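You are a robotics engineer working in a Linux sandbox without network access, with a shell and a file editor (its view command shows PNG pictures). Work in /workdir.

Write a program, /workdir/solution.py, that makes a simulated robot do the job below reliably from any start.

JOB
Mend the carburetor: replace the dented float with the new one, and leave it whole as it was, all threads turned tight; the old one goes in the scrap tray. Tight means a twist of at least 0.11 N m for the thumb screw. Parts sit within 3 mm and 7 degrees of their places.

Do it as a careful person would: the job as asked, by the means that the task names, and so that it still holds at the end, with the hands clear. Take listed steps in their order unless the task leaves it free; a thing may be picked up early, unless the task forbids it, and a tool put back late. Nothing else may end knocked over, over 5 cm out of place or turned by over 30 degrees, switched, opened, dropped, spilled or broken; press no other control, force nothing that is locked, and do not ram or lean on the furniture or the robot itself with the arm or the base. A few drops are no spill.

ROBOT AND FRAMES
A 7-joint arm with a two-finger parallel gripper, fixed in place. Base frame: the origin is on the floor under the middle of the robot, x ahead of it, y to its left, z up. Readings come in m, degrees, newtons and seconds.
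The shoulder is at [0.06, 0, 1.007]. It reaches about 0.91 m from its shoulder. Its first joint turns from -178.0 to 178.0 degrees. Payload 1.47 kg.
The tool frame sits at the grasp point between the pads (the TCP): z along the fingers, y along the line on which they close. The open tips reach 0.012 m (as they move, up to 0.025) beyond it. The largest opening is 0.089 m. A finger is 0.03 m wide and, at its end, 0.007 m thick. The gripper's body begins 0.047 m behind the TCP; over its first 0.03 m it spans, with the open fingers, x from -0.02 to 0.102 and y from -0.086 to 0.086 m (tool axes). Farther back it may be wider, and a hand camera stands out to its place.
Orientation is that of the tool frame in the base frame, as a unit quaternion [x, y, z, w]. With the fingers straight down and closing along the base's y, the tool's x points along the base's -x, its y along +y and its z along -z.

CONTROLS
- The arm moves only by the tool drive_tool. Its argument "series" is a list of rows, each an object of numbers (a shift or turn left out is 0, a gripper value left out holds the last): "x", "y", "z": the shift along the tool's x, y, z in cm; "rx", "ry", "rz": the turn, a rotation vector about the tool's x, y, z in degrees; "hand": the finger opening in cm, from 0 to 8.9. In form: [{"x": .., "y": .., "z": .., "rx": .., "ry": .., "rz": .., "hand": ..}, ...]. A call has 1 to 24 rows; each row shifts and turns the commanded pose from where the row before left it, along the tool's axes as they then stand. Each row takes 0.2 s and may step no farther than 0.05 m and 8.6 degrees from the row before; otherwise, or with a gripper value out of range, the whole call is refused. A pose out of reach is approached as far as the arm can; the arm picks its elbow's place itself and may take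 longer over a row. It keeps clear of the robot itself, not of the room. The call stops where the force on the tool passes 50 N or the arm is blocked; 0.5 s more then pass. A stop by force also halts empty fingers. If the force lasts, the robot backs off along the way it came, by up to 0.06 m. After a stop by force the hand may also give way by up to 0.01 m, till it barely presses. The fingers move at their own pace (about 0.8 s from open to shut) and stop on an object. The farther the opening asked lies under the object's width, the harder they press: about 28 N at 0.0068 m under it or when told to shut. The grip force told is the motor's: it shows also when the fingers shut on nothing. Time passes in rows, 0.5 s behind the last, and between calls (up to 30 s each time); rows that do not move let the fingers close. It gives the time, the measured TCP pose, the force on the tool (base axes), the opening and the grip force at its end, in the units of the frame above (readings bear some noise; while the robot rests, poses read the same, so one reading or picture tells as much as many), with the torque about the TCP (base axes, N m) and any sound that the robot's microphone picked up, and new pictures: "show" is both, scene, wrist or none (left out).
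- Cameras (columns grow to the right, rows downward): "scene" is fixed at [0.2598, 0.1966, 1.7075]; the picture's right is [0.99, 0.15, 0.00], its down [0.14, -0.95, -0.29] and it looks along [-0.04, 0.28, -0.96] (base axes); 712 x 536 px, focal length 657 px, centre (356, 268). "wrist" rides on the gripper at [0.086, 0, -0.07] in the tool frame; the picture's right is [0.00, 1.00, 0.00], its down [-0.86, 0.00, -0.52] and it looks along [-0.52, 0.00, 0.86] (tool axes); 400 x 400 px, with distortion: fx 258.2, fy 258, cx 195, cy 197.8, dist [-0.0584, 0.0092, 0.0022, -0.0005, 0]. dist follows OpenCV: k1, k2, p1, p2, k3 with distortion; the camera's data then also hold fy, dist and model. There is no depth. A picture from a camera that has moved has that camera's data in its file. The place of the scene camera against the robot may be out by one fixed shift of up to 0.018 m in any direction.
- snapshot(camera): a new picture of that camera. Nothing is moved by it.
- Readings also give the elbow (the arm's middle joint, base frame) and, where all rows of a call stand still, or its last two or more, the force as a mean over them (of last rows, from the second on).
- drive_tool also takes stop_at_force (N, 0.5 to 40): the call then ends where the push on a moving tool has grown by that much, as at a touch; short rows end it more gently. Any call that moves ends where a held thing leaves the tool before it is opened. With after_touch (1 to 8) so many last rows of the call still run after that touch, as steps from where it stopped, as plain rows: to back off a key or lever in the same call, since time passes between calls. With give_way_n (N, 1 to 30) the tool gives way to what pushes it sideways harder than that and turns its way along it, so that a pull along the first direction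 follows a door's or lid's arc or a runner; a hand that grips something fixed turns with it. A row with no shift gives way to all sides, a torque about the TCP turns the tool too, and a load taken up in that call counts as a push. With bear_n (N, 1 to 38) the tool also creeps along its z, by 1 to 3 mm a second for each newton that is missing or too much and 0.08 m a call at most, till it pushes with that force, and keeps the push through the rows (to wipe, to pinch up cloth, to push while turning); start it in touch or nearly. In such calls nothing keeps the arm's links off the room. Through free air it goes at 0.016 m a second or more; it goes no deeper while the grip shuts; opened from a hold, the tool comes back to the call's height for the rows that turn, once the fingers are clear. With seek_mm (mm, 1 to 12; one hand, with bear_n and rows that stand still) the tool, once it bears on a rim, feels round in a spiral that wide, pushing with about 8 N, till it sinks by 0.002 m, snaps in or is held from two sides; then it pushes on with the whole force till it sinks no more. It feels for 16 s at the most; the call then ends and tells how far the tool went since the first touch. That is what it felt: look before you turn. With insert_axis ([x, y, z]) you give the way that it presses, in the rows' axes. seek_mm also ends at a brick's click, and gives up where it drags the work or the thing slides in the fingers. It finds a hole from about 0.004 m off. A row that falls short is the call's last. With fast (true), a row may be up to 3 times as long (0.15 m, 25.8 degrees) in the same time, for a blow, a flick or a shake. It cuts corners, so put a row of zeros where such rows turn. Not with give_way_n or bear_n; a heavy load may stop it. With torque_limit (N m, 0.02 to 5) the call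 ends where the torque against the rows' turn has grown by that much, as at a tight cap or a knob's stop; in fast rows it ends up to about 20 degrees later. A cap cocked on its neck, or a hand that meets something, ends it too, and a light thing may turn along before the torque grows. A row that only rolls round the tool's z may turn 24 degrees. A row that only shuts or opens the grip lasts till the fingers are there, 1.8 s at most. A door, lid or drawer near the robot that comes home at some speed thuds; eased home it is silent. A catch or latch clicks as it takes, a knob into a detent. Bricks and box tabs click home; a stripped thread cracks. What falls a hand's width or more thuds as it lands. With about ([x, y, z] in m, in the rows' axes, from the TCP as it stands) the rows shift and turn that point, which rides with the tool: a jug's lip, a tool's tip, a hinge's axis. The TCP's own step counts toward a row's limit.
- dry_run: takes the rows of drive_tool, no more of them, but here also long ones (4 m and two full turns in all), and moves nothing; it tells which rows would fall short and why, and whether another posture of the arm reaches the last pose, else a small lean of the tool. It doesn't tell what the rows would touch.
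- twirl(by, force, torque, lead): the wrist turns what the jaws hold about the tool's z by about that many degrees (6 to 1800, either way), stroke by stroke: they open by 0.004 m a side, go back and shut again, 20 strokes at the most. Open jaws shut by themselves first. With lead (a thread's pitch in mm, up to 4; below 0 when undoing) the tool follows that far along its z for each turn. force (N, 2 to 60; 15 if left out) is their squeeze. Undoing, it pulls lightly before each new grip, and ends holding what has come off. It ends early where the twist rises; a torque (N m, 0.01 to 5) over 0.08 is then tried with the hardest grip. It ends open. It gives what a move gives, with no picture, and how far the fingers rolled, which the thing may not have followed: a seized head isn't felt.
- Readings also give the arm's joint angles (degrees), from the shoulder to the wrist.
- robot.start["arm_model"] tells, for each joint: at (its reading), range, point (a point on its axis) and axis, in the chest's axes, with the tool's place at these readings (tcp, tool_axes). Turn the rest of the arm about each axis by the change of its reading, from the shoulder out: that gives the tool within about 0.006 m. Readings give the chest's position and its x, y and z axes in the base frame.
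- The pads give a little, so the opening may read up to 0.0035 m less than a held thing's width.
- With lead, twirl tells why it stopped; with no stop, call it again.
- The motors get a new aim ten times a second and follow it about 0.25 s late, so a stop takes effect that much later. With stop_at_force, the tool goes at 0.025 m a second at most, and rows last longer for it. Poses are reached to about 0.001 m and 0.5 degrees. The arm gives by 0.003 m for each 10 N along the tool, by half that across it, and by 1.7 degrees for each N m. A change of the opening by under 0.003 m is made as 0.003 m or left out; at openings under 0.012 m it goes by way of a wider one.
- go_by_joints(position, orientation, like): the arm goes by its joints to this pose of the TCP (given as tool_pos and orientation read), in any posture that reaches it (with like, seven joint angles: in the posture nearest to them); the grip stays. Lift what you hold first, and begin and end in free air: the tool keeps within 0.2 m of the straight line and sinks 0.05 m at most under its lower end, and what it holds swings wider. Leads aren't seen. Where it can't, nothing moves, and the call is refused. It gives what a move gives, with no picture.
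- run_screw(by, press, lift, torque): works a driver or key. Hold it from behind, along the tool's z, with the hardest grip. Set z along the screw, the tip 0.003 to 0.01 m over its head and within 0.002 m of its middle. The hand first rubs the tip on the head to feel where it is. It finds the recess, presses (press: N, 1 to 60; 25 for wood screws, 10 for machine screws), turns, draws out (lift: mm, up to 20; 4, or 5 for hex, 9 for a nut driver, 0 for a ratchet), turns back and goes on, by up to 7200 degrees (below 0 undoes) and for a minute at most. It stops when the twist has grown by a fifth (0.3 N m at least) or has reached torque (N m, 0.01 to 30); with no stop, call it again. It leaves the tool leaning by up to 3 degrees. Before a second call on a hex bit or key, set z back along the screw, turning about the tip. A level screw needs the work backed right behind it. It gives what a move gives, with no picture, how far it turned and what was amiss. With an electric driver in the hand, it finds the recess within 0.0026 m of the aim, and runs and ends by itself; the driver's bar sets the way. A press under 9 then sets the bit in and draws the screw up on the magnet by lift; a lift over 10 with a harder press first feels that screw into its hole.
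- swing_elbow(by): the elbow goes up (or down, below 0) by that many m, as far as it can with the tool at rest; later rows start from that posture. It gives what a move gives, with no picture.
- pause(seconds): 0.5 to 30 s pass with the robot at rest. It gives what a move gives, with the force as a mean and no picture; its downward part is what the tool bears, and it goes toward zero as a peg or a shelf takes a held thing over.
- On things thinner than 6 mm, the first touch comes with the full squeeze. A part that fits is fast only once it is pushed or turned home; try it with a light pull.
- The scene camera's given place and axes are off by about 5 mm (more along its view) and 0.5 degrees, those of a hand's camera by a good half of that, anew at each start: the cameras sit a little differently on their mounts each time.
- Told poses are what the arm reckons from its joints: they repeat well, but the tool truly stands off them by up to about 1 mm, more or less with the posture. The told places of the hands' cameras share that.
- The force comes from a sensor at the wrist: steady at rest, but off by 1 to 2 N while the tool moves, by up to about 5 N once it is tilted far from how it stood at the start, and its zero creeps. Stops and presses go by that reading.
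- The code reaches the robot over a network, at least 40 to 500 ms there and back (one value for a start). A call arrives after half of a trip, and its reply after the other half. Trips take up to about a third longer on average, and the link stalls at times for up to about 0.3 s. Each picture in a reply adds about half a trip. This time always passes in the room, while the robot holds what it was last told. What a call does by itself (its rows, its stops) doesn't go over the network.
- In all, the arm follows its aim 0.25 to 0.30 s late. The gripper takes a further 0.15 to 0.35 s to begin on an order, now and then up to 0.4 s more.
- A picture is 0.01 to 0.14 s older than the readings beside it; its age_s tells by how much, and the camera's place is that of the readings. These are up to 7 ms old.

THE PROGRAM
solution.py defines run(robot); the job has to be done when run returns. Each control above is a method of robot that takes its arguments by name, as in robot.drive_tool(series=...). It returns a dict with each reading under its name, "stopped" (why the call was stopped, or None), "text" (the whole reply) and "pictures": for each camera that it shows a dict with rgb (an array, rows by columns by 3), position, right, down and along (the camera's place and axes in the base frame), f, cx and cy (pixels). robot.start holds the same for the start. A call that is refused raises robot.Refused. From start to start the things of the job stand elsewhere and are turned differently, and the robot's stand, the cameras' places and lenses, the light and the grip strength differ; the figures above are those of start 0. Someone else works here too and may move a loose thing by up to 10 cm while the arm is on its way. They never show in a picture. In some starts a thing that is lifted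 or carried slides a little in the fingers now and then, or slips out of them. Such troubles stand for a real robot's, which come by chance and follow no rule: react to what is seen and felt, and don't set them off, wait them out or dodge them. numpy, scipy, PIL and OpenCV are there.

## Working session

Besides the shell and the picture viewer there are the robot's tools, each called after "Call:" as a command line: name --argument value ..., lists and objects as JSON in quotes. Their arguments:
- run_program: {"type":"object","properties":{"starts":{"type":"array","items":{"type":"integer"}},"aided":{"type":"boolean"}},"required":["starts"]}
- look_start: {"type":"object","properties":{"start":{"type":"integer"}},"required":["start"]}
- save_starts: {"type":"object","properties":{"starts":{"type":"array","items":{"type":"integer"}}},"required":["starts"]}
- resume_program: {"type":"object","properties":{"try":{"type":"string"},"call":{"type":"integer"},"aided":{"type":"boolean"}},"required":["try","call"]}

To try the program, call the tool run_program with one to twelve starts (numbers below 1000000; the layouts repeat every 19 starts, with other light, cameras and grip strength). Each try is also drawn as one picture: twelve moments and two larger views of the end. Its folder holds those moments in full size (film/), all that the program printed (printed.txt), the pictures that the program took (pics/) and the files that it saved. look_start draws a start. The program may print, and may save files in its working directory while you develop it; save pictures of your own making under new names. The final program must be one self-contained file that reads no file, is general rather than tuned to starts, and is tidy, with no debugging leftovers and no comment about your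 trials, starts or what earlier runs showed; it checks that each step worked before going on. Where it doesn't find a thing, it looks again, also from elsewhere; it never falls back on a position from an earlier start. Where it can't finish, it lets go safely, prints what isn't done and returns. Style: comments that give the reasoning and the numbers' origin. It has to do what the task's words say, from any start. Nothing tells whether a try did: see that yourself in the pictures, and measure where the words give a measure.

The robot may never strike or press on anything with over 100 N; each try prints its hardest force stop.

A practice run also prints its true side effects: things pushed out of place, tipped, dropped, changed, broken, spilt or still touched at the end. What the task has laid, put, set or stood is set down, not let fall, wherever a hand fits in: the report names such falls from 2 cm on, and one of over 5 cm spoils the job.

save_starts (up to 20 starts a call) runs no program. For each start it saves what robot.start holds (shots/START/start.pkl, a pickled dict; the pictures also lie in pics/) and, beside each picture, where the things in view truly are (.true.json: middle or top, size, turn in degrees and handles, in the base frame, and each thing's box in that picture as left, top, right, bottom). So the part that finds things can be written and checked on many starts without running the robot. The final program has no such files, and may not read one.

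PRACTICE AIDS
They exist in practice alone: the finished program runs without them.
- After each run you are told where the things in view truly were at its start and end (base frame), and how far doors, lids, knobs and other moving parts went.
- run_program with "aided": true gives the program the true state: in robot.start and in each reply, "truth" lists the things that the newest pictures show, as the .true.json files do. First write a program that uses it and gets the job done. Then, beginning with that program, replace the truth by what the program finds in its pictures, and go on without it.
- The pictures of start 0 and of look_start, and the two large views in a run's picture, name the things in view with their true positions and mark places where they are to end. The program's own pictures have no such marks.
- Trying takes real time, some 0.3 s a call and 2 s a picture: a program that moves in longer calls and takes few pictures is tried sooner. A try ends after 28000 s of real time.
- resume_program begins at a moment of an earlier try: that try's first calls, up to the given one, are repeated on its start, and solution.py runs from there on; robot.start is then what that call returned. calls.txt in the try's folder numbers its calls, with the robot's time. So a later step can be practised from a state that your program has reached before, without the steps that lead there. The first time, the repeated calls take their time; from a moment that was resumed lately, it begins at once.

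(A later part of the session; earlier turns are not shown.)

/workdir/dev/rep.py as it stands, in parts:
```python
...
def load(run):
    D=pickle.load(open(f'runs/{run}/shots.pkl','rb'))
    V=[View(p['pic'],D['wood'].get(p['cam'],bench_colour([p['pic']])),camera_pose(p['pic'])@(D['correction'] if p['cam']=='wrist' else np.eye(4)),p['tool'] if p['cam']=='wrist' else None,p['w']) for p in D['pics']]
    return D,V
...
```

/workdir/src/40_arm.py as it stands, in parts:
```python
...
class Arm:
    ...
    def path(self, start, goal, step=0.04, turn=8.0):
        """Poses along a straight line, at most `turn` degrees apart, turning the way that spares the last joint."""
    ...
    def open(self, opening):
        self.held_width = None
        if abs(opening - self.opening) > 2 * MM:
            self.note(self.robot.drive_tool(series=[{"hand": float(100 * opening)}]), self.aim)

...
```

```bash
cd /workdir; sed -n 1,330p src/70_handling.py
```

```text
# --------------------------------------------------------------------------
# Places where parts go
# --------------------------------------------------------------------------

class Seat:
    """A fitted place in a holder. The part begins to engage `entry` above it, and can slide in it along `slack`."""

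    def __init__(self, holder, offset, entry, slack=None):
        self.holder, self.offset, self.entry, self.slack = holder, offset, entry, slack
        # Stopping less than halfway in tells a part that stands on the rim from one that is home.
        self.play = min(0.45 * entry, 4 * MM)

    def targets(self, work, thing):
        return thing.shape.alike(self.holder.pose @ self.offset)

    def holds(self, work, thing):
        # A little within the job's 3 mm and 7 degrees. Heights are seen less surely, and have been felt.
        gaps = [((thing.pose - T)[:3, 3], apart(thing.pose, T)[1]) for T in self.targets(work, thing)]
        return any(np.hypot(*gap[:2]) < 2.8 * MM and abs(gap[2]) < self.play
                   and (angle < 6 or thing.shape is SCREW and angle < 15) for gap, angle in gaps)


class Thread(Seat):
    """A tapped hole. The screw is stood on the thread's start, and belongs all the way in and tight."""

    def __init__(self, body, hole):
        super().__init__(body, pose(*np.array(hole) * MM, SCREW_START_Z), 8 * MM)

    def rise(self, screw):
        """How far a screw in this hole stands above its tight place; infinite for one that is elsewhere."""
        local = inverse(self.holder.pose @ self.offset) @ screw.pose
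        inside = np.hypot(*local[:2, 3]) < 4 * MM and local[2, 3] < 3 * MM and lean(local) < 20
        return local[2, 3] + SCREW_START_Z - SCREW_TIGHT_Z if inside else np.inf

    def holds(self, work, thing):
        return thing.tight and self.rise(thing) < self.play


class Bin:
    """The middle of the tray's floor, any way round and any way up."""

    # Whatever stops it lower than the rim (22 mm over the floor) is inside the tray.
    entry, play, slack = 0.0, 18 * MM, None

    def __init__(self, tray):
        self.holder = tray

    def targets(self, work, thing):
        rest = frame(thing.shape.settled(work.pose_of(thing))[1][:3, :3], np.zeros(3))
        return [thing.shape.stood(self.holder.pose @ pose(yaw=yaw) @ rest, work.bench.z + TRAY_FLOOR)
                for yaw in range(0, 360, 30)]

    def holds(self, work, thing):
        points = place(inverse(self.holder.pose) @ thing.pose, thing.shape.points)
        return (np.abs(points[:, :2]) < (64 * MM, 49 * MM)).all() and points[:, 2].min() < 12 * MM


class Parking:
    """Any bare place on the bench, upright and square to the carburetor."""

    holder, entry, play, slack = None, 0.0, 12 * MM, None

    def targets(self, work, thing):
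        half_size = np.abs(thing.shape.points[:, :2]).max()
        return [thing.shape.stood(frame(work.bench.frame[:3, :3], spot), work.bench.z)
                for spot in work.bench.free_spots(half_size)]

    def holds(self, work, thing):
        return abs(thing.shape.bottom(thing.pose) - work.bench.z) < 3 * MM


class Layover(Parking):
    """One pose on the bench, from which a part is taken up again in another grip."""

    def __init__(self, T):
        self.pose = T

    def targets(self, work, thing):
        return [self.pose]


class Anywhere(Parking):
    """Any bare place on the bench, leaning as it does in the fingers. It is let go wherever it first touches."""

    # Turned in the fingers, the air horn can hang this much lower than is believed.
    play = 60 * MM

    def targets(self, work, thing):
        axes = frame(work.pose_of(thing)[:3, :3], np.zeros(3))
        return [thing.shape.stood(pose(*spot, yaw=yaw) @ axes, work.bench.z)
                for spot in work.bench.free_spots(np.abs(thing.shape.points).max()) for yaw in range(0, 360, 60)]


# --------------------------------------------------------------------------
# Picking up and putting down
# --------------------------------------------------------------------------

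# A hand at a part: what it costs, the part's pose, how far the fingers can open, how far they must keep aside.
Hold = namedtuple("Hold", "cost pose opening aside")
# One move of a thing: in which grip, the holds at its start and end, and to which place.
Move = namedtuple("Move", "thing grip start end goal")
# Tilted further from upright, the hand's body comes down to the bench.
MAX_TILT = 63.0
# Offsets at which a part is offered to its seat. The seats have 0.5 to 1 mm of play, and the aim is good to 2 mm.
SEARCH = np.array([(0, 0), (0, 1.3), (0, -1.3), (1.3, 0), (-1.3, 0)]) * MM


class Planner(Workplace):
    """Chooses grips and places."""

    def __init__(self, arm):
        super().__init__(arm)
        # Tool poses that the arm was found not to reach, or that have proved of no use.
        self.unreachable = []

    def pose_of(self, thing):
        return self.arm.tool @ self.in_hand if thing is self.held else thing.pose

    def threaded(self, thing):
        return thing.shape is SCREW and any(np.isfinite(Thread(self.body, hole).rise(thing)) for hole in SCREW_HOLES)

    def awkwardness(self, tool):
        """Upright hands with the camera away from the robot are best. Within 0.2 m of its middle a wrist meets it."""
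        tilt = 180 - lean(tool)
        if tilt > MAX_TILT or abs(tool[2, 1]) > 0.65:
            return np.inf
        twist, radius = abs(self.arm.twist(tool)), self.arm.wrist_radius(tool)
        gaps = [apart(tool, T) for T in self.unreachable]
        if twist > MAX_TWIST or radius < 0.2 or any(length < 0.04 and angle < 20 for length, angle in gaps):
            return np.inf
        return tilt + 0.05 * twist + 0.3 * max(twist - 110, 0) + 200 * max(0.28 - radius, 0)

    def strain(self, tool):
        """The wrist's strain at a pose, or above it at the height at which the hand passes over the carburetor."""
        return max(self.arm.strain(T) for T in (tool, at_height(tool, self.bench.frame[2, 3] + 0.09)))

    def best_hold(self, poses, tool_on_part, width):
        """The cheapest of a part's poses at which the hand has room, or None."""
        best = None
        for cost, k in sorted((self.awkwardness(T @ tool_on_part) + 0.01 * k, k) for k, T in enumerate(poses)):
            if cost >= (best.cost if best else np.inf):
                break
            # The fingers open by 6 mm a side where they can. The bowl leaves them only 2.5 mm, and that only in
            # its middle; from there they push a part that lies a little off into line.
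            in_bowl = np.abs(place(self.bench.local, poses[k][:3, 3])).max() < 0.05
            for gap, aside in [(12, 0), (8, 0), (5, 0)] + [(5, aside) for aside in (1.5, -1.5, 3, -3) if in_bowl]:
                opening, extra = int(round(width / MM)) + gap, 12 - gap + 15 * abs(aside)
                tool = poses[k] @ tool_on_part @ frame(np.eye(3), aside * MM * Y)
                if self.bench.has_room(tool, opening):
                    total = cost + extra + self.strain(tool)
                    if total < (best.cost if best else np.inf):
                        best = Hold(total, poses[k], opening * MM, aside * MM)
                    break
        return best

    def direct(self, thing, T, goal, targets):
        """The best move that takes a thing from the pose T to one of the goal's targets, or None."""
        if not targets:
            return None
        best, best_cost = None, np.inf
        starts, choice = thing.shape.alike(T), grips(thing.shape, askew=False)
        if isinstance(goal, Thread) or self.threaded(thing):
            # A screw is turned about the tool's axis, so it must be on it.
            choice = [g for g in choice if lean(g.tool) > 179 and np.hypot(*g.tool[:2, 3]) < 0.1 * MM]

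        # No grip can cost less than its two tilts, which spares trying most of them.
        fingers = np.array([grip.tool[:3, 2] for grip in choice])
        tilts = np.array([np.degrees(np.arccos(np.clip(-fingers @ np.array(poses)[:, 2, :3].T, -1, 1))).min(axis=1)
                          for poses in (starts, targets)])
        bounds = np.where(tilts.max(axis=0) > MAX_TILT, np.inf, tilts.sum(axis=0) + [grip.cost for grip in choice])
        for k in np.argsort(bounds):
            if bounds[k] >= best_cost:
                break
            grip = choice[k]
            start = self.best_hold(starts, grip.tool, grip.width)
            end = start and self.best_hold(targets, grip.tool, grip.width)
            if end and grip.cost + start.cost + end.cost < best_cost:
                best, best_cost = Move(thing, grip, start, end, goal), grip.cost + start.cost + end.cost
        return best

    def takes(self, shape, lying, askew=False):
        """The grips that can take a shape as it lies, each with its hold, cheapest first."""
        poses = shape.alike(lying)
        pairs = [(grip, self.best_hold(poses, grip.tool, grip.width)) for grip in grips(shape, askew=askew)]
        return sorted((pair for pair in pairs if pair[1]), key=lambda pair: pair[0].cost + pair[1].cost)

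    def detour(self, thing, lying, goal, targets):
        """A move from the pose `lying` to a layover on the bench from which the goal is nearer at hand, or None."""
        shape, options = thing.shape, []
        way_up, _, tip = shape.settled(lying)
        way_up = way_up if tip < 20 else len(shape.ups)
        # Close to the robot the wrist is nearly straight, which leaves few grips to choose from.
        spots = sorted((spot for spot in self.bench.free_spots(np.abs(shape.points).max() + 0.01, 8)
                        if np.linalg.norm(spot - lying[:3, 3]) > 0.03),
                       key=lambda spot: self.strain(hand_down(spot, self.arm.azimuth(spot))))[:3]
        # Grips that differ only in how deep or how far aside they take it share their layovers.
        picks = {}
        for grip, start in self.takes(shape, lying):
            picks.setdefault(rounded(grip.tool[:3, :3]), []).append((grip, start))
        for group in picks.values():
            grip, start = group[0]
            for tilt, roll in [(t, 0) for t in range(-15, 61, 15)] + [(0, 40), (0, -40)]:
                T = hand_down(np.zeros(3), 0, tilt) @ pose(roll=roll) @ frame(grip.tool[:3, :3].T, np.zeros(3))
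                k, rest, tip = shape.settled(T)
                # Let go, it tips onto its broadest face from 45 degrees, and onto a narrow one from about 25.
                if tip > (16 if k else 31) or 0 < k >= way_up:
                    continue
                for (rank, spot), twist in itertools.product(enumerate(spots), (0, 45, -45, 90, -90, 135, -135)):
                    there = pose(*spot, yaw=self.arm.azimuth(spot) + twist)
                    cost = grip.cost + start.cost + self.awkwardness(there @ T @ grip.tool) + 2 * tip + 5 * rank
                    options.append((500 * k + cost, k, group, shape.stood(there @ T, self.bench.z),
                                    shape.stood(there @ rest, self.bench.z)))
        hopeless = set()
        for _, k, group, T, rest in sorted(options, key=lambda option: option[0]):
            for grip, start in group if rounded(rest) not in hopeless and len(hopeless) < 15 else []:
                end = self.best_hold([T], grip.tool, grip.width)
                if end and self.leads_on(thing, rest, goal, targets, k > 0):
                    return Move(thing, grip, start, end, Layover(T))
                if end:
                    hopeless.add(rounded(rest))
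                    break
        return None

    def set_aside(self, thing, suits):
        """A move of a thing, in any grip, to some other place where the way it comes to rest suits; or None."""
        shape = thing.shape
        self.bench.furnish(self.others())
        places = Anywhere().targets(self, thing)
        self.bench.furnish(self.others(thing))
        takes = self.takes(shape, thing.pose) or self.takes(shape, thing.pose, askew=True)
        for T in places:
            ends = ((grip, start, self.best_hold(shape.alike(T), grip.tool, grip.width)) for grip, start in takes[:20])
            grip, start, end = next((option for option in ends if option[2]), [None] * 3)
            if end and suits(shape.stood(shape.settled(T)[1], self.bench.z)):
                return Move(thing, grip, start, end, Layover(end.pose))
        return None

    def stroke(self, thing):
        """The first and last pose in which the shut fingers push a thing towards the open, or None."""
        points, options = place(thing.pose, part_points(thing.shape)), []
        bottom, top = points[:, 2].min(), points[:, 2].max()
        self.bench.furnish(self.others(thing))
        ways = self.bench.ways_out(thing.pose[:3, 3], bottom)
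        for side, tilt, roll in itertools.product(range(0, 360, 15), range(-30, 46, 15), (0, 20, -20)):
            tool = hand_down(thing.pose[:3, 3], side, tilt) @ pose(roll=roll) @ pose(z=-fingertip_reach(0))
            cost = self.awkwardness(tool) + self.strain(tool)
            # The lower and the more squarely they meet it, the more surely it goes along.
            options += [(cost + 20 * high + 20 * abs(aside) - gain / MM, tool, shift, high, aside)
                        for (shift, gain), high, aside in itertools.product(ways, (0.2, 0.45, 0.7), (0, 1, -1))
                        if np.isfinite(cost)]
        for _, tool, shift, high, aside in sorted(options, key=lambda option: option[0]):
            ahead, level = unit(shift), bottom + high * (top - bottom)
            across, fingers = np.cross(UP, ahead), place(tool, hand_points(0, True))
            sink = level - fingers[:, 2].min()
            fingers, met = fingers[fingers[:, 2] + sink < top], points[points[:, 2] > level - 2 * MM]
            back = (fingers @ ahead).max() - (met @ ahead).min() + 3 * MM
            first = shifted(tool, sink * UP - back * ahead + aside * np.ptp(fingers @ across) / 2 * across)
            last = shifted(first, shift + 3 * MM * ahead)
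            if all(self.bench.has_room(between(first, last, share), 0) for share in np.linspace(0, 1, 9)):
                return first, last
        return None

    def leads_on(self, thing, lying, goal, targets, by_detour=True):
        return self.direct(thing, lying, goal, targets) or by_detour and self.detour(thing, lying, goal, targets)

    def moves(self, thing, goal):
        """Moves that get a thing to its goal or nearer to it, best first; None for a kind that has no room."""
        self.bench.furnish(self.others(thing))
        if self.threaded(thing):
            thing.pose = pose(*thing.pose[:3, 3])
        # A screw that cannot be taken from straight above is first stood in the block. The slanted fingers then
        # reach below its head, so it is let go when it is half way in.
        for goal in [goal] + ([self.free_hole(thing, 7 * MM)] if thing.shape is SCREW else []):
            targets = goal.targets(self, thing)
            yield self.direct(thing, thing.pose, goal, targets)
        if self.threaded(thing):
            return
        yield self.detour(thing, thing.pose, goal, targets)
        # A thing that is hemmed in or lies the wrong way round goes where it is handier, or a neighbour makes room.
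        yield self.set_aside(thing, lambda rest: self.leads_on(thing, rest, goal, targets))
        for other in self.neighbours(thing):
            if other.shape.pinches:
                yield self.set_aside(other, lambda rest: True)

    def plan(self, thing, goal):
        """The best move for a thing that the arm can really make, or None."""
        self.unwind()
        for _ in range(12):
            move = next(filter(None, self.moves(thing, goal)), None)
            if move is None:
                break
            start, end = move.start.pose @ move.grip.tool, move.end.pose @ move.grip.tool
            way = [self.above(start), start, self.above(start), self.above(end), end]
            if self.arm.reaches(way):
                return move
            self.unreachable.append(end if self.arm.reaches(way[:2]) else start)
        return None

    def low_way(self, start, goal):
        """The poses by way of which the hand stays low over open bench, clear of its edge and of the leaflet."""
        bench = self.bench
        bench.furnish(self.others())
        # Turning the hand takes longer than the whole way, so that is done at the lower end, on the spot.
        axes = max(start, goal, key=lambda T: T[2, 3])[:3, :3]
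        grid = itertools.product(np.arange(-0.26, 0.27, 0.02), np.arange(bench.front + 0.09, 0.09, 0.02), [BENCH_Z])
        tools = [frame(axes, point) for point in (start[:3, 3], goal[:3, 3], *place(bench.frame, list(grid)))]
        points = at_height_all(np.array([T[:3, 3] for T in tools]), bench.z)
        # A place's risk is how much higher than elsewhere the hand must pass there. What falls onto something else
        # or within 60 mm of it is harder to get back, which counts as up to 50 mm more.
        rises = np.array([np.isinf(self.awkwardness(T)) - self.clearance(T) for T in tools[2:]])
        risk, (column, row) = np.zeros_like(bench.heights), bench.cells(points[2:]).T
        risk[row, column] = rises - rises.min()
        room = cv2.distanceTransform(np.uint8(bench.heights < bench.z + 1 * MM), cv2.DIST_L2, 5) * bench.CELL
        # What falls down the air horn's throat is lost. No place is free of risk, least of all for a screw: it rolls.
        risk += 0.3 * (bench.heights > bench.frame[2, 3] + 0.03) + (0.08 if self.held.shape is SCREW else 0.02)
        risk = cv2.dilate(risk, np.ones((25, 25))) + np.interp(room, (0, 0.06), (0.05, 0))
        # A leg's worst place sets its height all along, and a bend counts as 40 mm of way.
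        legs = points - points[:, None]
        along = points[:, None, None] + np.linspace(0, 1, 16)[:, None] * legs[:, :, None]
        column, row = bench.cells(along.reshape(-1, 3)).T
        worst = risk[row, column].reshape(along.shape[:3]).max(axis=2)
        costs = (np.linalg.norm(legs, axis=2) + 0.04) * worst
        onward = dijkstra(costs, directed=False, indices=1, return_predecessors=True)[1]
        way = [0]
        while way[-1] != 1:
            way.append(onward[way[-1]])
        return [tools[k] for k in way if np.isfinite(self.awkwardness(tools[k]))]

    def free_hole(self, screw, short=0.0):
        """The hole in the block that is farther from the other screw, to be entered all the way or stopping short."""
```

```bash
cd /workdir; sed -n 331,640p src/70_handling.py; cat src/80_job.py
```

```text
        other = self.screws[screw is self.screws[0]]
        seats = [Seat(self.block, pose(*np.array(hole) * MM, SCREW_PARKED_Z + short), 14 * MM - short)
                 for hole in BLOCK_HOLES]
        return max(seats, key=lambda seat: apart(self.block.pose @ seat.offset, other.pose)[0])


class Handler(Planner):
    """Moves things from where they are to where they should be."""

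    def __init__(self, arm):
        super().__init__(arm)
        # The grip on the held thing, and its pose in the tool frame before any sliding.
        self.grip, self.as_taken = None, None

    def pick(self, thing, grip, hold):
        arm, around = self.arm, grip.tool @ pose(y=hold.aside)
        thing.pose = hold.pose
        self.set_fingers(hold.opening)
        self.travel(self.above(thing.pose @ around))
        self.confirm(thing, arm.look())
        goal = thing.pose @ around
        arm.feel(at_height(goal, arm.aim[2, 3]))
        if arm.feel(goal, force=5):
            # A touch just short of the goal is what the thing lies on.
            if arm.tool[2, 3] > goal[2, 3] + 2.5 * MM:
                thing.known = False
                raise Missed(f"the hand met something beside the {thing.shape.name}")
            arm.feel(shifted(arm.aim, 0.5 * MM * UP), force=14)
        self.confirm(thing, arm.look())
        goal = at_height(thing.pose @ around, arm.aim[2, 3])
        if apart(arm.tool, goal)[0] > 1 * MM:
            arm.feel(goal, force=5)

        arm.shut()
        if not grip.width - 4 * MM < arm.opening < grip.width + 2.5 * MM:
            thing.known = False
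            arm.open(hold.opening)
            raise Missed(f"the fingers did not close on the {thing.shape.name}")
        threaded = self.threaded(thing)
        if threaded:
            # Twirling also brings the tool's axis onto the screw's.
            self.unscrew(thing)
            thing.pose = arm.tool @ inverse(grip.tool)
        # The pads square the part up and centre it between them; its place along them stays as it was seen.
        self.held, self.grip, arm.held_width = thing, grip, grip.width
        self.in_hand = inverse(grip.tool)
        self.in_hand[[0, 2], 3] = (inverse(arm.tool) @ thing.pose)[[0, 2], 3]
        self.as_taken = self.in_hand
        if threaded:
            # Twirling leaves the hand wound up. It is turned back while the screw's tip is still in the air horn.
            arm.move(frame(goal[:3, :3], arm.tool[:3, 3]))
        # A part that catches on something pulls; the air horn alone weighs 4.4 N.
        taken_at = arm.aim
        if arm.feel(self.above(arm.aim, 0.008), force=14):
            arm.feel(taken_at, force=14)
            thing.known = False
            self.let_go(hold.opening)
            raise Missed(f"the {thing.shape.name} is caught")

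    def push_out(self, thing):
        """Pushes a thing that cannot be gripped where it lies."""
        arm, stroke = self.arm, None if self.threaded(thing) else self.stroke(thing)
        if stroke is None:
            raise OutOfReach(f"there is no way to take the {thing.shape.name}")
        self.set_fingers(0.0)
        with suppress(OutOfReach):
            self.travel(self.above(stroke[0]))
            if not arm.feel(stroke[0], force=5) and not arm.feel(stroke[1], force=8):
                return
        self.unreachable.append(stroke[0])

    def regard(self, view):
        """Measures whether the held thing has slid or turned in the fingers."""
        thing, tool = self.held, self.arm.tool
        taken, blockers = tool @ self.as_taken, self.blockers(thing)
        level = unit(np.cross(UP, tool[:3, 1]))
        axes = np.column_stack([level, tool[:3, 1], np.cross(level, tool[:3, 1])])
        slid, turned = [max((fit(thing.shape, shifted(taken, down * axes[:, 2]), [view], PINCHED * only, axes,
                                 blockers=blockers) for down in (0, 5 * MM, 10 * MM)), key=lambda f: f.support)
                        for only in ((1, 1, 1, 1, 0.01, 1), 1)]
        # One picture leaves a part's place unsure by 2 mm, by more along the sight line, and its turn by 3 degrees.
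        found = turned if turned.support > max(slid.support + 0.15, 0.7) and apart(turned.pose, taken)[1] > 4 else slid
        if found.support > 0.4:
            length, angle = apart(found.pose, taken)
            across = np.linalg.norm(np.cross((found.pose - taken)[:3, 3], unit(taken[:3, 3] - view.eye)))
            changed = length > 2.2 * MM and across > 1.3 * MM or angle > 4
            self.in_hand = inverse(tool) @ found.pose if changed else self.as_taken.copy()
            self.in_hand[1, 3] = self.as_taken[1, 3]

    def carry(self, goal):
        """Travels with the held thing, keeping low: should it slip, it neither bounces far nor falls into something."""
        for bend in self.low_way(self.arm.aim, goal):
            with suppress(OutOfReach):
                self.travel(self.above(bend))
        self.travel(goal)

    def put(self, goal):
        """Sets the held thing down at the goal and lets go. Raises Trouble, still holding it, if that fails."""
        arm, thing = self.arm, self.held
        self.bench.furnish(self.others())
        # The planned grip had room. If a millimetre's difference seems to take that away, touch will tell.
        targets, width = goal.targets(self, thing), self.grip.width
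        hold = self.best_hold(targets, inverse(self.in_hand), width) or self.best_hold(targets, self.grip.tool, width)
        if hold is None:
            raise Cramped(f"there is no room to put the {thing.shape.name} down")
        target = hold.pose
        try:
            self.carry(self.above(shifted(target @ inverse(self.in_hand), (goal.entry + 0.02) * UP)))
        except OutOfReach:
            self.unreachable.append(target @ inverse(self.in_hand))
            raise
        target = self.take_aim(target, goal)
        touched = arm.feel(shifted(target @ inverse(self.in_hand), (goal.entry + 6 * MM) * UP), force=5)
        if touched and not isinstance(goal, Anywhere):
            self.distrust(goal, target)
            raise Stuck(f"the {thing.shape.name} met something on its way down")
        for aside in SEARCH if isinstance(goal, Seat) else SEARCH[:1]:
            target = self.take_aim(target, goal)
            if self.lower(shifted(target, self.bench.frame[:3, :2] @ aside), goal):
                break
        else:
            self.distrust(goal, target)
            raise Stuck(f"the {thing.shape.name} does not go down into its place")
        thing.pose = target
        if goal.slack is not None:
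            # Feeling for the seat may have pushed it along its slack.
            along = target[:3, :3] @ goal.slack
            off = along @ (target - self.pose_of(thing))[:3, 3]
            if abs(off) > 1 * MM:
                arm.feel(shifted(arm.aim, off * along + 0.5 * MM * UP), force=8)
        if isinstance(goal, Thread):
            # A screw that has slid or turned in the fingers is gripped anew where it stands.
            true_grip = frame(target[:3, :3], np.r_[self.pose_of(thing)[:2, 3], target[2, 3]]) @ inverse(self.as_taken)
            length, angle = apart(arm.tool, true_grip)
            if length > 3 * MM or angle > 4:
                self.held = None
                arm.open(hold.opening)
                arm.feel(true_grip)
            self.screw_in(thing)
        self.let_go(hold.opening)

    def take_aim(self, target, goal):
        """Looks at the held thing and at a loose holder, which may have shifted; returns the target as it now lies."""
        view = self.arm.look()
        self.regard(view)
        if goal.holder not in (self.block, self.tray):
            return target
        before = goal.holder.pose
        self.confirm(goal.holder, view)
        return goal.holder.pose @ inverse(before) @ target

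    def distrust(self, goal, target):
        """After a failure to put something there, a place on the bench is given up, a loose holder measured anew."""
        if goal.holder is None:
            self.bench.shun(target[:3, 3], 0.04)
        elif goal.holder is not self.body:
            goal.holder.known = False

    def lower(self, target, goal):
        """Lowers the held thing until it rests; returns whether it got down to the target, else lifts it again."""
        arm = self.arm

        def gap():
            return self.pose_of(self.held)[2, 3] - target[2, 3]

        tool = target @ inverse(self.in_hand)
        arm.feel(at_height(tool, max(arm.aim[2, 3], tool[2, 3] + goal.entry + 3 * MM)), force=8)
        at_rest, deepest = arm.force, tool[2, 3] - 4 * MM
        # The second push is firmer, since a light one also ends at a mere graze.
        for force in (3, 6, 3, 3):
            arm.feel(at_height(arm.aim, deepest), force=force, creep=0.03)
            push = (arm.force - at_rest) * (1, 1, 0)
            if gap() < goal.play:
                break
            # A slope pushes it towards the middle of its seat.
            if np.linalg.norm(push) > 1.0:
                arm.feel(shifted(arm.aim, 0.7 * MM * unit(push)), force=8)
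            elif force > 3:
                break
        if gap() > goal.play:
            self.regard(arm.look())
        if gap() > goal.play and isinstance(goal, Seat):
            arm.seek(3 * MM)
        if gap() < goal.play:
            return True
        arm.feel(shifted(arm.aim, (goal.entry + 3 * MM - min(gap(), goal.entry)) * UP), force=12)
        return False

    def let_go(self, opening):
        self.held = None
        self.arm.open(opening)
        self.back_off()

    def back_off(self):
        """Rises straight up until the hand is clear of everything."""
        clear = self.above(self.arm.aim, 0.008)
        if apart(clear, self.arm.aim)[0] > 1 * MM:
            self.arm.feel(clear, force=14)

    def check(self, thing, goal):
        """Looks at a thing from three sides; returns whether it is at the goal."""
        point = thing.middle()
        distance = 0.16 + np.ptp(thing.shape.points, axis=0).max() / 2
        first = np.copysign(65, self.arm.twist(self.arm.aim))
        # Slanting views tell heights best, but a float lies deep in the bowl or the tray.
        tilt = 12 if thing in (self.old_float, self.new_float) else 0
        views = [self.look_at(point, twist, tilt + (0 if twist else 10), distance) for twist in (first, 0, -first)]
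        if goal.holder in (self.block, self.tray):
            self.refit(goal.holder, views)
        found = self.refine(thing, thing.pose, views, [thing.pose])
        thing.known = merit(found) > self.FOUND
        if thing.known:
            thing.pose = found.pose
        return thing.known and goal.holds(self, thing)

    def find_again(self, thing):
        """Locates a thing, and what stood or stands close by it: that may have been moved with it, or knocked."""
        nearby = [] if thing.pose is None else self.neighbours(thing)
        self.locate(thing)
        for other in dict.fromkeys(nearby + self.neighbours(thing)):
            with suppress(Lost):
                self.locate(other)

    def bring(self, thing, goal):
        """Gets a thing to a goal and sees it there, starting over from wherever it is after any mishap."""
        move, place_to, troubles, failures, doubts = None, goal, [], 0, 0
        self.unreachable = []
        for _ in range(20):
            try:
                self.recover()
                for holder in {goal.holder, place_to.holder} & {self.block, self.tray}:
                    if not holder.known:
                        self.locate(holder)
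                if self.held is None:
                    # The mishap may have come only after the thing was set down.
                    if thing.known and goal.holds(self, thing) and self.check(thing, goal):
                        return
                    if not thing.known:
                        self.find_again(thing)
                        if goal.holds(self, thing):
                            return
                    move = self.plan(thing, goal)
                    if move is None:
                        # A second look may show a way to grip it; only then is it pushed.
                        thing.known, doubts = False, doubts + 1
                        if doubts > 1:
                            self.push_out(thing)
                        continue
                    place_to, failures = move.goal, 0
                    self.pick(move.thing, move.grip, move.start)
                moved = self.held
                self.put(place_to)
                if moved is not thing:
                    self.locate(moved)
                elif place_to is not goal:
                    thing.known = False
                elif self.check(thing, goal):
                    return
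            except Trouble as trouble:
                troubles.append(str(trouble))
                if isinstance(trouble, Lost) or troubles.count(troubles[-1]) > 3:
                    raise
                if isinstance(trouble, Missed) and troubles.count(troubles[-1]) > 1:
                    self.unreachable.append(move.start.pose @ move.grip.tool)
                # Twice stuck in one grip, the part may not sit in the fingers as believed: it is taken up afresh.
                failures += isinstance(trouble, (Stuck, OutOfReach))
                if isinstance(trouble, Cramped) or failures == 2:
                    place_to = self.free_hole(thing) if isinstance(place_to, Thread) else Anywhere()
                    failures = 0
        raise Trouble(f"the {thing.shape.name} could not be brought to its place")

    def recover(self):
        """Brings the hand and what is known of the held thing into a state from which to start over."""
        if self.held and not self.arm.held_width:
            # It is first looked for on whatever lies straight below.
            thing, T = self.held, self.pose_of(self.held)
            self.bench.furnish(self.others())
            thing.pose = shifted(T, -max(self.bench.clearance(T[None, :3, 3]) - 0.01, 0.0) * UP)
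            thing.known, self.held = False, None
        self.back_off()

    def strokes(self, turns, **options):
        """One spell of twirling. Returns the turns made and why it stopped early, if it did."""
        arm, height = self.arm, self.arm.tool[2, 3]
        made, why = arm.twirl(turns, SCREW_PITCH, **options)
        if not why:
            # Near the last joint's end the hand creeps up the screw, so it is put back in height and turned back.
            back = pose(yaw=np.copysign(60, arm.reply["joint angles"][6]))[:3, :3] @ arm.tool[:3, :3]
            arm.move(at_height(frame(back, arm.tool[:3, 3]), height - made * SCREW_PITCH))
        return made, why

    def unscrew(self, screw):
        """Turns the gripped screw out. It comes free after 6.5 turns; a spell manages two or three."""
        screw.tight, turns = False, 0.0
        while turns > -10:
            made, why = self.strokes(-5)
            if "come off" in why:
                return
            turns += min(made, -1)
        screw.known = False
        raise Trouble("the thumb screw does not come out")

    def screw_in(self, screw):
        """Turns the held screw in until it is tight. After 8.5 turns the fingertips would near the air horn."""
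        self.held, left = None, 8.5
        while left > 0.2 and not screw.tight:
            made, why = self.strokes(min(left, 5), torque=TIGHT)
            screw.tight = "rose to the torque asked" in why
            screw.pose = shifted(screw.pose, -made * SCREW_PITCH * UP)
            left -= max(made, 0.5)
# --------------------------------------------------------------------------
# The job
# --------------------------------------------------------------------------

class Repair(Handler):
    def steps(self):
        """The order of the leaflet, each step with the words that tell that it is still to do."""
        horn_seat = Seat(self.body, np.eye(4), 7 * MM)
        baffle_seat = Seat(self.body, BAFFLE_HOME, 6 * MM)
        float_seat = Seat(self.body, FLOAT_HOME, 9 * MM, slack=X)
        threads = [Thread(self.body, hole) for hole in SCREW_HOLES]
        return [("find the carburetor", self.survey),
                ("take out the first screw", lambda: self.park_screw(self.screws[0])),
                ("take out the second screw", lambda: self.park_screw(self.screws[1])),
                ("lift off the air horn", lambda: self.bring(self.horn, Parking())),
                ("lift out the baffle", lambda: self.take_out(self.baffle, baffle_seat, Parking())),
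                ("put the dented float in the tray", lambda: self.take_out(self.old_float, float_seat, Bin(self.tray))),
                ("fit the new float", lambda: self.bring(self.new_float, float_seat)),
                ("put the baffle back", lambda: self.bring(self.baffle, baffle_seat)),
                ("put the air horn back", lambda: self.bring(self.horn, horn_seat)),
                ("tighten the first screw", lambda: self.bring(self.screws[0], threads[0])),
                ("tighten the second screw", lambda: self.bring(self.screws[1], threads[1])),
                ("see that the dented float is still in the tray", self.look_into_tray)]

    def park_screw(self, screw):
        if not self.block.known:
            self.locate(self.block)
        self.bring(screw, self.free_hole(screw))

    def take_out(self, thing, seat, goal):
        """Moves a part that has just been laid bare; the open body is measured in the same views."""
        views = [self.look_at(self.body.pose[:3, 3], twist, 15, 0.2) for twist in (-70, 0, 70)]
        self.refit(self.body, views, LEVEL)
        thing.pose = self.body.pose @ seat.offset
        self.refit(thing, views)
        self.bring(thing, goal)

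    def look_into_tray(self):
        if not self.check(self.old_float, Bin(self.tray)):
            self.bring(self.old_float, Bin(self.tray))

    def attempt(self, step):
        """Does a step, and once more from the beginning if it has failed."""
        try:
            step()
        except Trouble:
            if self.bench:
                self.recover()
            step()

    def withdraw(self):
        """Sets down whatever is still held, and takes the hand well clear."""
        for _ in range(3):
            try:
                if self.bench:
                    self.recover()
                    if self.held:
                        self.put(Anywhere())
                    self.travel(self.resting())
                return
            except (Trouble, self.arm.robot.Refused) as trouble:
                print(f"While withdrawing: {trouble}.")


def run(robot):
    repair = Repair(Arm(robot))
    steps = repair.steps()
    try:
        while steps:
            repair.attempt(steps[0][1])
            steps.pop(0)
    except (Trouble, robot.Refused) as trouble:
        print(f"Stopped: {trouble}. Not done: {'; '.join(name for name, _ in steps)}.")
    repair.withdraw()
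```

View /workdir/runs/045_start129/film.png

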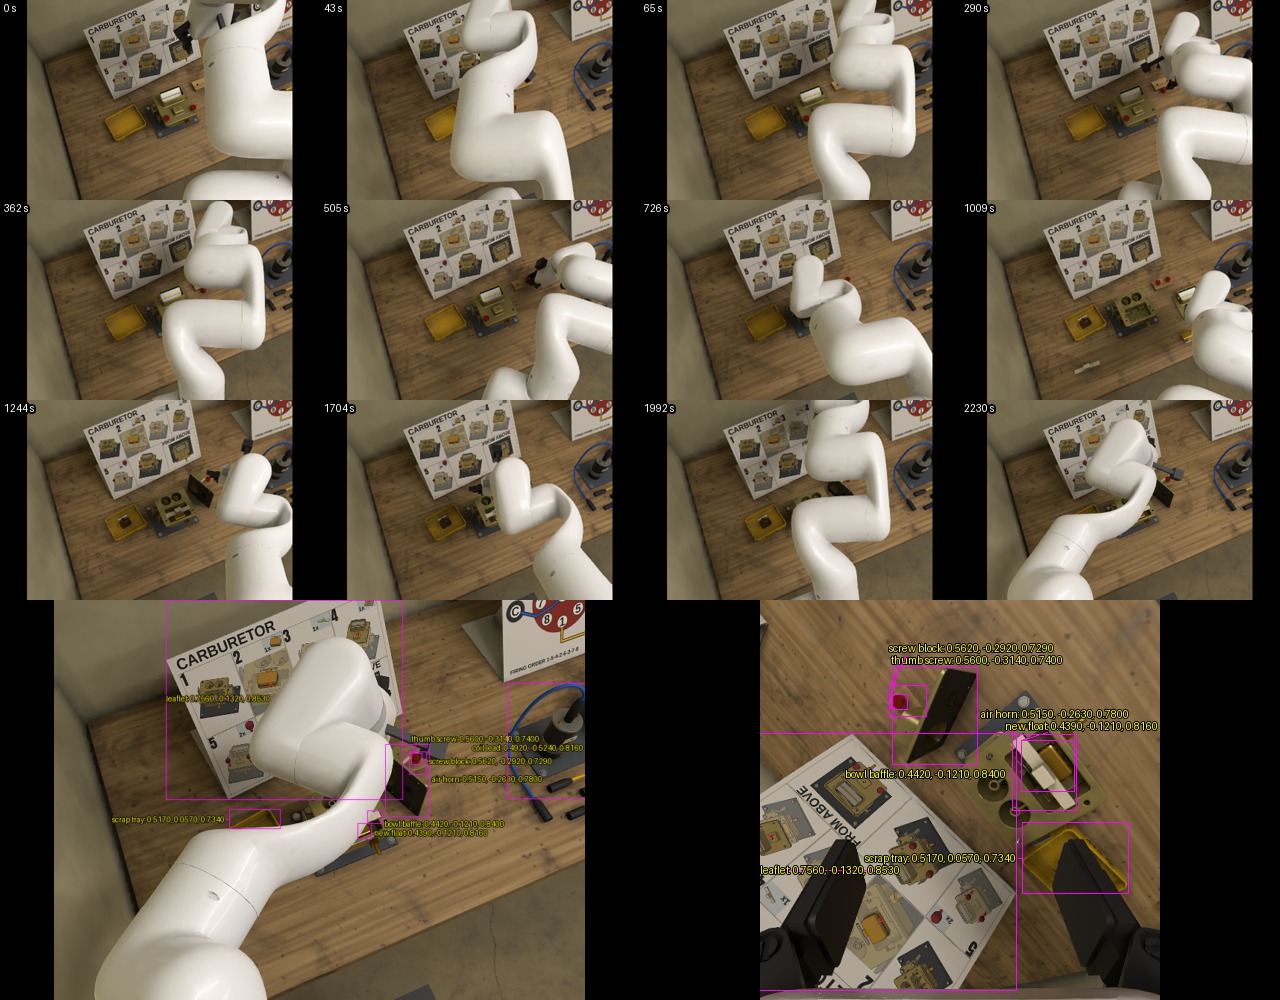

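```bash
cd /workdir; head -5 runs/045_start129/calls.txt | cut -c1-300; wc -l runs/045_start129/calls.txt; ls runs/045_start129/pics | head -5; ls runs/045_start129/pics | wc -l; cat dev/debug.py | head -150
```

```text
1 0.9 s drive_tool
2 4.8 s go_by_joints
3 5.7 s drive_tool
4 6.6 s drive_tool
5 7.8 s drive_tool
1086 runs/045_start129/calls.txt
000_scene.json
000_scene.png
000_wrist.json
000_wrist.png
005_wrist.json
522


# ======== development logging (not in the final build) ========
import pickle as _pk, time as _tm, traceback as _tb, os as _os, warnings as _w; _w.simplefilter("ignore")
_LOG=open('log.txt','w'); _S={'n':0,'clock':0,'pics':[],'truth':{},'work':None,'depth':0}
np.set_printoptions(precision=1,suppress=True,linewidth=220)
def _log(*a): print(f"{_S['n']:4d} {_S['clock']:6.1f}"+'  '*_S['depth'],*a,file=_LOG,flush=True)
def _d(T,ref=None):
    if T is None: return 'None'
    w=_S['work']
    if ref is None: ref=w.bench.frame if w and w.bench else np.eye(4)
    T=inverse(ref)@T; return '[%.1f %.1f %.1f | %.1f %.1f %.1f]'%(*(T[:3,3]*1000),*Rotation.from_matrix(T[:3,:3]).as_euler('ZYX',degrees=True))
class _Proxy:
    def __init__(s,r): s.r=r; s.start=r.start; s.Refused=r.Refused
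    def __getattr__(s,name):
        def call(**kw):
            try: o=getattr(s.r,name)(**kw)
            except s.Refused as e: _log('REFUSED',name,str(e)[:150]); raise
            _S['n']+=1; _S['clock']=o.get('clock',_S['clock'])
            if 'show' in kw:
                p=o['pictures'][kw['show']]
                _S['pics'].append(dict(pic=p,tool=frame(Rotation.from_quat(o['orientation']).as_matrix(),o['tool_pos']),w=o['grip_width'],cam=kw['show'],truth=o.get('truth'),n=_S['n'],tag=_S.get('step',''),fits=[]))
                t=o.get('truth'); t=t['things'] if isinstance(t,dict) else t
                _S['truth']=t or []
                _log('PIC',len(_S['pics'])-1)
            elif name=='dry_run': 'would fall short' in o and _log('dry',o['text'][:150])
            else:
                T=frame(Rotation.from_quat(o['orientation']).as_matrix(),o['tool_pos'])
                _log(name[:5],len(kw.get('series',[])),{k:v for k,v in kw.items() if k not in('series','position','orientation','like')} or '',_d(T),'F',o['contact_force'],'w',o['grip_width'],'J',' '.join('%.0f'%j for j in o['joint angles']),(o['stopped'] or '')[:90],
                     {k:v for k,v in o.items() if k not in('clock','tool_pos','orientation','contact_force','grip_width','joint angles','stopped','text','pictures','truth','elbow','chest position','chest axes','mean force','stops so far','stopped in row 2',"joints allow a turn about the tool's z of")+(('ft_torque','grip_force') if name!='twirl' else ())} or '')
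            return o
        return call
def _truth(thing,T=None):
    w=_S['work']; nm={'baffle':'bowl baffle'}.get(thing.shape.name,thing.shape.name)
    c=[x for x in _S['truth'] if x['name']==nm and 'centre' in x]
    if not c or not w.bench or (thing.pose is None and T is None): return ''
    T=w.pose_of(thing) if T is None else T
    x=min(c,key=lambda x:np.linalg.norm(np.array(x['centre'])-T[:3,3]))
    m=place(T,(thing.shape.points.min(0)+thing.shape.points.max(0))/2)
    return 'TRUTH-est %s yaw %.0f tilt %s'%((np.array(x['centre'])-m)@w.bench.frame[:3,:3]*1000,wrap(x['yaw']-bearing(w.bench.frame[:3,0])),x.get('tilt'))
def _wrap(cls,name,after=None):
    f=getattr(cls,name)
    def g(self,*a,**k):
        lab=name+' '+' '.join(x.shape.name if isinstance(x,Thing) else type(x).__name__ for x in a if isinstance(x,(Thing,Seat,Bin,Parking)))
        if after is None: _log('>',lab); _S['step']=lab
        _S['depth']+=1; t=_tm.process_time()
        try: r=f(self,*a,**k)
        except Exception as e:
            _S['depth']-=1
            if not hasattr(e,'told'): _log('!!',lab,type(e).__name__,e); e.told=1
            raise
        _S['depth']-=1
        if after: _log('=',lab,after(self,r,*a),'cpu %.1f'%(_tm.process_time()-t) if _tm.process_time()-t>.5 else '')
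        return r
    setattr(cls,name,g)
_fit0=fit
def fit(shape,T,views,*a,**k):
    f=_fit0(shape,T,views,*a,**k); _S['last']=f; _S.setdefault('fits',[]).append(f); del _S['fits'][:-6]; return f
def _mark(views,thing,T):
    if T is not None:
      for p in _S['pics'][-len(views):]: p['fits'].append((thing.shape.name,T))
def _f(f): return 'sup %.2f seen %.2f col %.2f'%(f.support,f.seen,f.colour)
_wrap(Repair,'lower',lambda s,r,t,g:f'{r} gap {1000*(s.pose_of(s.held)[2,3]-t[2,3]):.1f} target {_d(t)}')
for _n in ('bring','pick','put','check','locate','survey','push_out','unscrew','screw_in'): _wrap(Repair,_n)
_wrap(Repair,'refit',lambda s,r,t,v,*a:(_mark(v,t,_S['last'].pose),f"{r} {_d(_S['last'].pose)} {_f(_S['last'])} {_truth(t)}")[1])
def _conf(s,t,v,f=Repair.confirm):
    b=t.pose
    try: f(s,t,v)
    finally:
        F=_S['last']; _mark([v],t,F.pose); _log('= confirm',t.shape.name,t.known,_d(b),'d',(F.pose-b)[:3,3]@s.bench.frame[:3,:3]*1000,'%.1f'%apart(b,F.pose)[1],_f(F),_truth(t))
Repair.confirm=_conf
_wrap(Repair,'regard',lambda s,r,v:(_mark([v],s.held,s.arm.tool@s.in_hand),f"{_d(s.in_hand,np.eye(4))} taken {_d(s.as_taken,np.eye(4))} {_rg(s)} {_truth(s.held)}")[1])
def _rg(s):
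    o=[]
    for L in (_S['fits'][:3],_S['fits'][3:]):
        f=max(L,key=lambda f:f.support); D=inverse(s.arm.tool)@f.pose
        o.append('(%.2f %s %.1f)'%(f.support,(D-s.as_taken)[:3,3]*1000,np.degrees(turn_vector(D[:3,:3]@s.as_taken[:3,:3].T)[1])))
    return ' '.join(o)
_wrap(Repair,'refine',lambda s,r,t,T,v,*a:(_mark(v,t,r.pose),f"{_d(r.pose)} {_f(r)} {_truth(t,r.pose)}")[1])
_wrap(Repair,'search',lambda s,r,t,*a:' '.join(_d(f.pose)+'%.2f'%merit(f) for f in r[:2]))
_wrap(Repair,'recognise',lambda s,r,t,p,v:f"{_d(r.pose)} {merit(r):.2f}")
_wrap(Repair,"stroke",lambda s,r,t:r and _d(r[0])+_d(r[1]))
_wrap(Repair,"plan",lambda s,r,t,g:r and f"{r.thing.shape.name if r.thing is not t else str()} grip {_d(r.grip.tool,np.eye(4))} cost {r.grip.cost}+{r.start.cost:.0f}+{r.end.cost:.0f} tool {_d(r.start.pose@r.grip.tool)} to {_d(r.end.pose@r.grip.tool)} open {r.start.opening} -> {type(r.goal).__name__}")
_run0=run
def _save():
    w=_S['work']; _pk.dump(dict(pics=_S['pics'],correction=w.arm.correction,wood=w.arm.wood,C=w.bench.frame if w.bench else None),open('shots.pkl','wb'))
_steps0=Repair.steps
RESUME=None
def _steps(self):
    _S['work']=self; out=[]; L=_steps0(self); first=0
    if RESUME:
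        st=_pk.load(open(RESUME,'rb')); first=st['k']; _S['n']=st['n']+_S.get('extra',0)
        self.arm.correction,self.arm.wood=st['correction'],st['wood']
        b=self.bench=Bench.__new__(Bench); b.front=-.214; b.__dict__.update(st['bench']); b.bulk=[Solid(place(b.frame,c)) for c in b.BULK]; b.furnish([])
        for t,x in zip(self.things+[self.body],st['things']): t.__dict__.update(x)
    for k,(name,f) in enumerate(L):
        def g(f=f,k=k,name=name):
            if k:
                _pk.dump(dict(k=k,n=_S['n'],correction=self.arm.correction,wood=self.arm.wood,bench={a:v for a,v in self.bench.__dict__.items() if a not in('bulk','heights','padded')},things=[{a:v for a,v in t.__dict__.items() if a!='shape'} for t in self.things+[self.body]]),open(f'state{k}.pkl','wb'))
            _S['k']=k; _log('#### STEP',k,name); f()
            if k==0: _log('cal',_d(self.arm.correction,np.eye(4)),'C',_d(self.body.pose,np.eye(4)),[(t.shape.name,_d(t.pose)) for t in (self.tray,self.block,self.new_float)])
        out.append((name,g))
    return out[first:LAST]
LAST=None
Repair.steps=_steps
def run(robot):
    P=_Proxy(robot)
    if RESUME:
        P.start=dict(robot.start)
        if 'tool_pos' not in P.start: P.start.update(robot.pause(seconds=0.5)); _S['extra']=1
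        if 'arm_model' not in P.start: P.start['arm_model']={'point':[[0.06,0,0]]}
    if DROPS: _plan_faults(robot)
    try: _run0(P)
    except Exception: _log(_tb.format_exc()); print(_tb.format_exc()[-600:])
    finally: _save()
# ---- fault injection: DROPS={step name fragment or number: share of the carry}; chosen by the start's clock-free hash
DROPS=None
def _plan_faults(robot):
    import zlib
    rng=np.random.default_rng(zlib.crc32(robot.start['pictures']['scene']['rgb'].tobytes())+FAULT_SEED)
    steps=rng.choice(DROPS,size=min(N_DROPS,len(DROPS)),replace=False) if DROPS else []
    _S['drops']={int(k):rng.uniform(0.05,1) for k in steps}; _log('faults',_S['drops'])
FAULT_SEED=0; N_DROPS=2
_carry0,_move0=Repair.carry,Arm.move
def _carry(self,goal):
    k=_S.get('k')
    if k in _S.get('drops',{}):
        u=_S['drops'].pop(k); P=np.array([T[:3,3] for T in [self.arm.aim]+self.low_way(self.arm.aim,goal)+[goal]])
        _S['fuse']=u*(np.linalg.norm(np.diff(P[:,:2],axis=0),axis=1).sum()+abs(P[0,2]-P[-1,2]))
    try: _carry0(self,goal)
    finally: _S['fuse']=None
def _move(arm,goal,step=0.04,opening=None):
    if _S.get('fuse') is not None:
        L=apart(arm.aim,goal)[0]
        if L<_S['fuse']: _S['fuse']-=L
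        else:
            P=arm.path(arm.aim,goal,step); at=int(_S['fuse']/L*len(P)); _S['fuse']=None; where=P[at]
            P=P[:at+2]
            while len(P)>20: arm.follow(P[:10]); P=P[10:]; at-=10
            rows=arm.rows(P); rows[max(at-1,0)]['hand']=float(100*(arm.held_width+0.012))
            _log('INJECT drop',_S['work'].held.shape.name,_d(where)); arm.robot.drive_tool(series=rows)
            arm.note(arm.robot.drive_tool(series=[{'hand':0.0}]),P[-1])
            arm.held_width=None; raise Trouble('it slipped out of the fingers')
    return _move0(arm,goal,step,opening)
Repair.carry,Arm.move=_carry,_move
```

```bash
cd /workdir; cat > dev/t50.py <<'E'
import sys,json,glob,os,numpy as np,cv2
run,a,b=sys.argv[1],float(sys.argv[2]),float(sys.argv[3])
calls={int(l.split()[0]):(float(l.split()[1]),l.split()[3]) for l in open(f'runs/{run}/calls.txt')}
fs=sorted(glob.glob(f'runs/{run}/pics/*.png'),key=lambda f:int(os.path.basename(f).split('_')[0]))
ims=[]
for f in fs:
    n=int(os.path.basename(f).split('_')[0])
    if n in calls and a<=calls[n][0]<=b:
        im=cv2.resize(cv2.imread(f),(300,300)); cv2.putText(im,f'{n} {calls[n][0]:.0f}s',(4,16),0,0.55,(0,255,255),2); ims.append(im)
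        j=json.load(open(f[:-3]+'json')); print(n,calls[n][0],np.round(j['position'],3))
ims=ims[:20]
while len(ims)%5: ims.append(np.zeros((300,300,3),np.uint8))
cv2.imwrite('v/m.png',np.vstack([np.hstack(ims[i:i+5]) for i in range(0,len(ims),5)]))
E
python3 dev/t50.py 045_start129 1080 1200; awk '$2>1080 && $2<1200' runs/045_start129/calls.txt | tr '\n' ';'
```

```text
464 1090.6 [ 0.521 -0.122  0.945]
466 1092.1 [ 0.521 -0.121  0.917]
474 1102.1 [ 0.478 -0.078  0.987]
477 1105.5 [ 0.466 -0.131  0.995]
481 1110.2 [ 0.446 -0.18   0.987]
489 1119.7 [0.446 0.109 0.867]
492 1124.0 [0.445 0.109 0.821]
507 1139.5 [ 0.528 -0.121  0.956]
509 1144.5 [ 0.528 -0.121  0.943]
517 1161.1 [ 0.514 -0.043  1.017]
520 1168.4 [ 0.513 -0.144  1.032]
523 1171.8 [ 0.455 -0.227  1.017]
529 1180.6 [ 0.468 -0.444  0.863]
532 1189.2 [ 0.468 -0.443  0.83 ]
454 1080.5 s drive_tool;455 1081.4 s drive_tool;456 1083.0 s drive_tool;457 1086.2 s drive_tool;458 1086.6 s dry_run;459 1086.7 s dry_run;460 1087.8 s drive_tool;461 1088.0 s dry_run;462 1088.1 s dry_run;463 1090.4 s drive_tool;464 1090.6 s dry_run;465 1090.8 s dry_run;466 1092.1 s drive_tool;467 1093.8 s drive_tool;468 1093.9 s dry_run;469 1094.0 s dry_run;470 1094.9 s drive_tool;471 1096.8 s drive_tool;472 1097.7 s drive_tool;473 1098.9 s drive_tool;474 1102.1 s drive_tool;475 1103.4 s drive_tool;476 1105.3 s drive_tool;477 1105.5 s dry_run;478 1107.4 s drive_tool;479 1109.1 s drive_tool;480 1110.0 s drive_tool;481 1110.2 s dry_run;482 1112.9 s drive_tool;483 1113.8 s drive_tool;484 1114.0 s dry_run;485 1116.7 s drive_tool;486 1117.6 s drive_tool;487 1118.2 s dry_run;488 1119.5 s drive_tool;489 1119.7 s dry_run;490 1122.1 s drive_tool;491 1123.0 s drive_tool;492 1124.0 s drive_tool;493 1126.5 s drive_tool;494 1127.5 s drive_tool;495 1129.6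 s drive_tool;496 1132.7 s drive_tool;497 1133.1 s dry_run;498 1133.2 s dry_run;499 1134.1 s drive_tool;500 1134.3 s dry_run;501 1134.5 s dry_run;502 1135.9 s drive_tool;503 1136.1 s dry_run;504 1136.3 s dry_run;505 1137.8 s drive_tool;506 1139.3 s drive_tool;507 1139.5 s dry_run;508 1142.6 s drive_tool;509 1144.5 s drive_tool;510 1145.4 s drive_tool;511 1146.5 s dry_run;512 1149.9 s drive_tool;513 1150.8 s drive_tool;514 1151.1 s dry_run;515 1155.6 s drive_tool;516 1156.5 s drive_tool;517 1161.1 s dry_run;518 1164.2 s drive_tool;519 1165.1 s drive_tool;520 1168.4 s dry_run;521 1169.8 s drive_tool;522 1170.7 s drive_tool;523 1171.8 s dry_run;524 1174.9 s drive_tool;525 1175.8 s drive_tool;526 1177.4 s drive_tool;527 1179.5 s go_by_joints;528 1180.4 s drive_tool;529 1180.6 s dry_run;530 1183.6 s drive_tool;531 1184.5 s drive_tool;532 1189.2 s dry_run;533 1192.3 s drive_tool;534 1193.2 s drive_tool;535 1194.3 s dry_run;536 1197.5 s drive_tool;537 1198.4 s drive_tool;538 1198.7 s dry_run;
```

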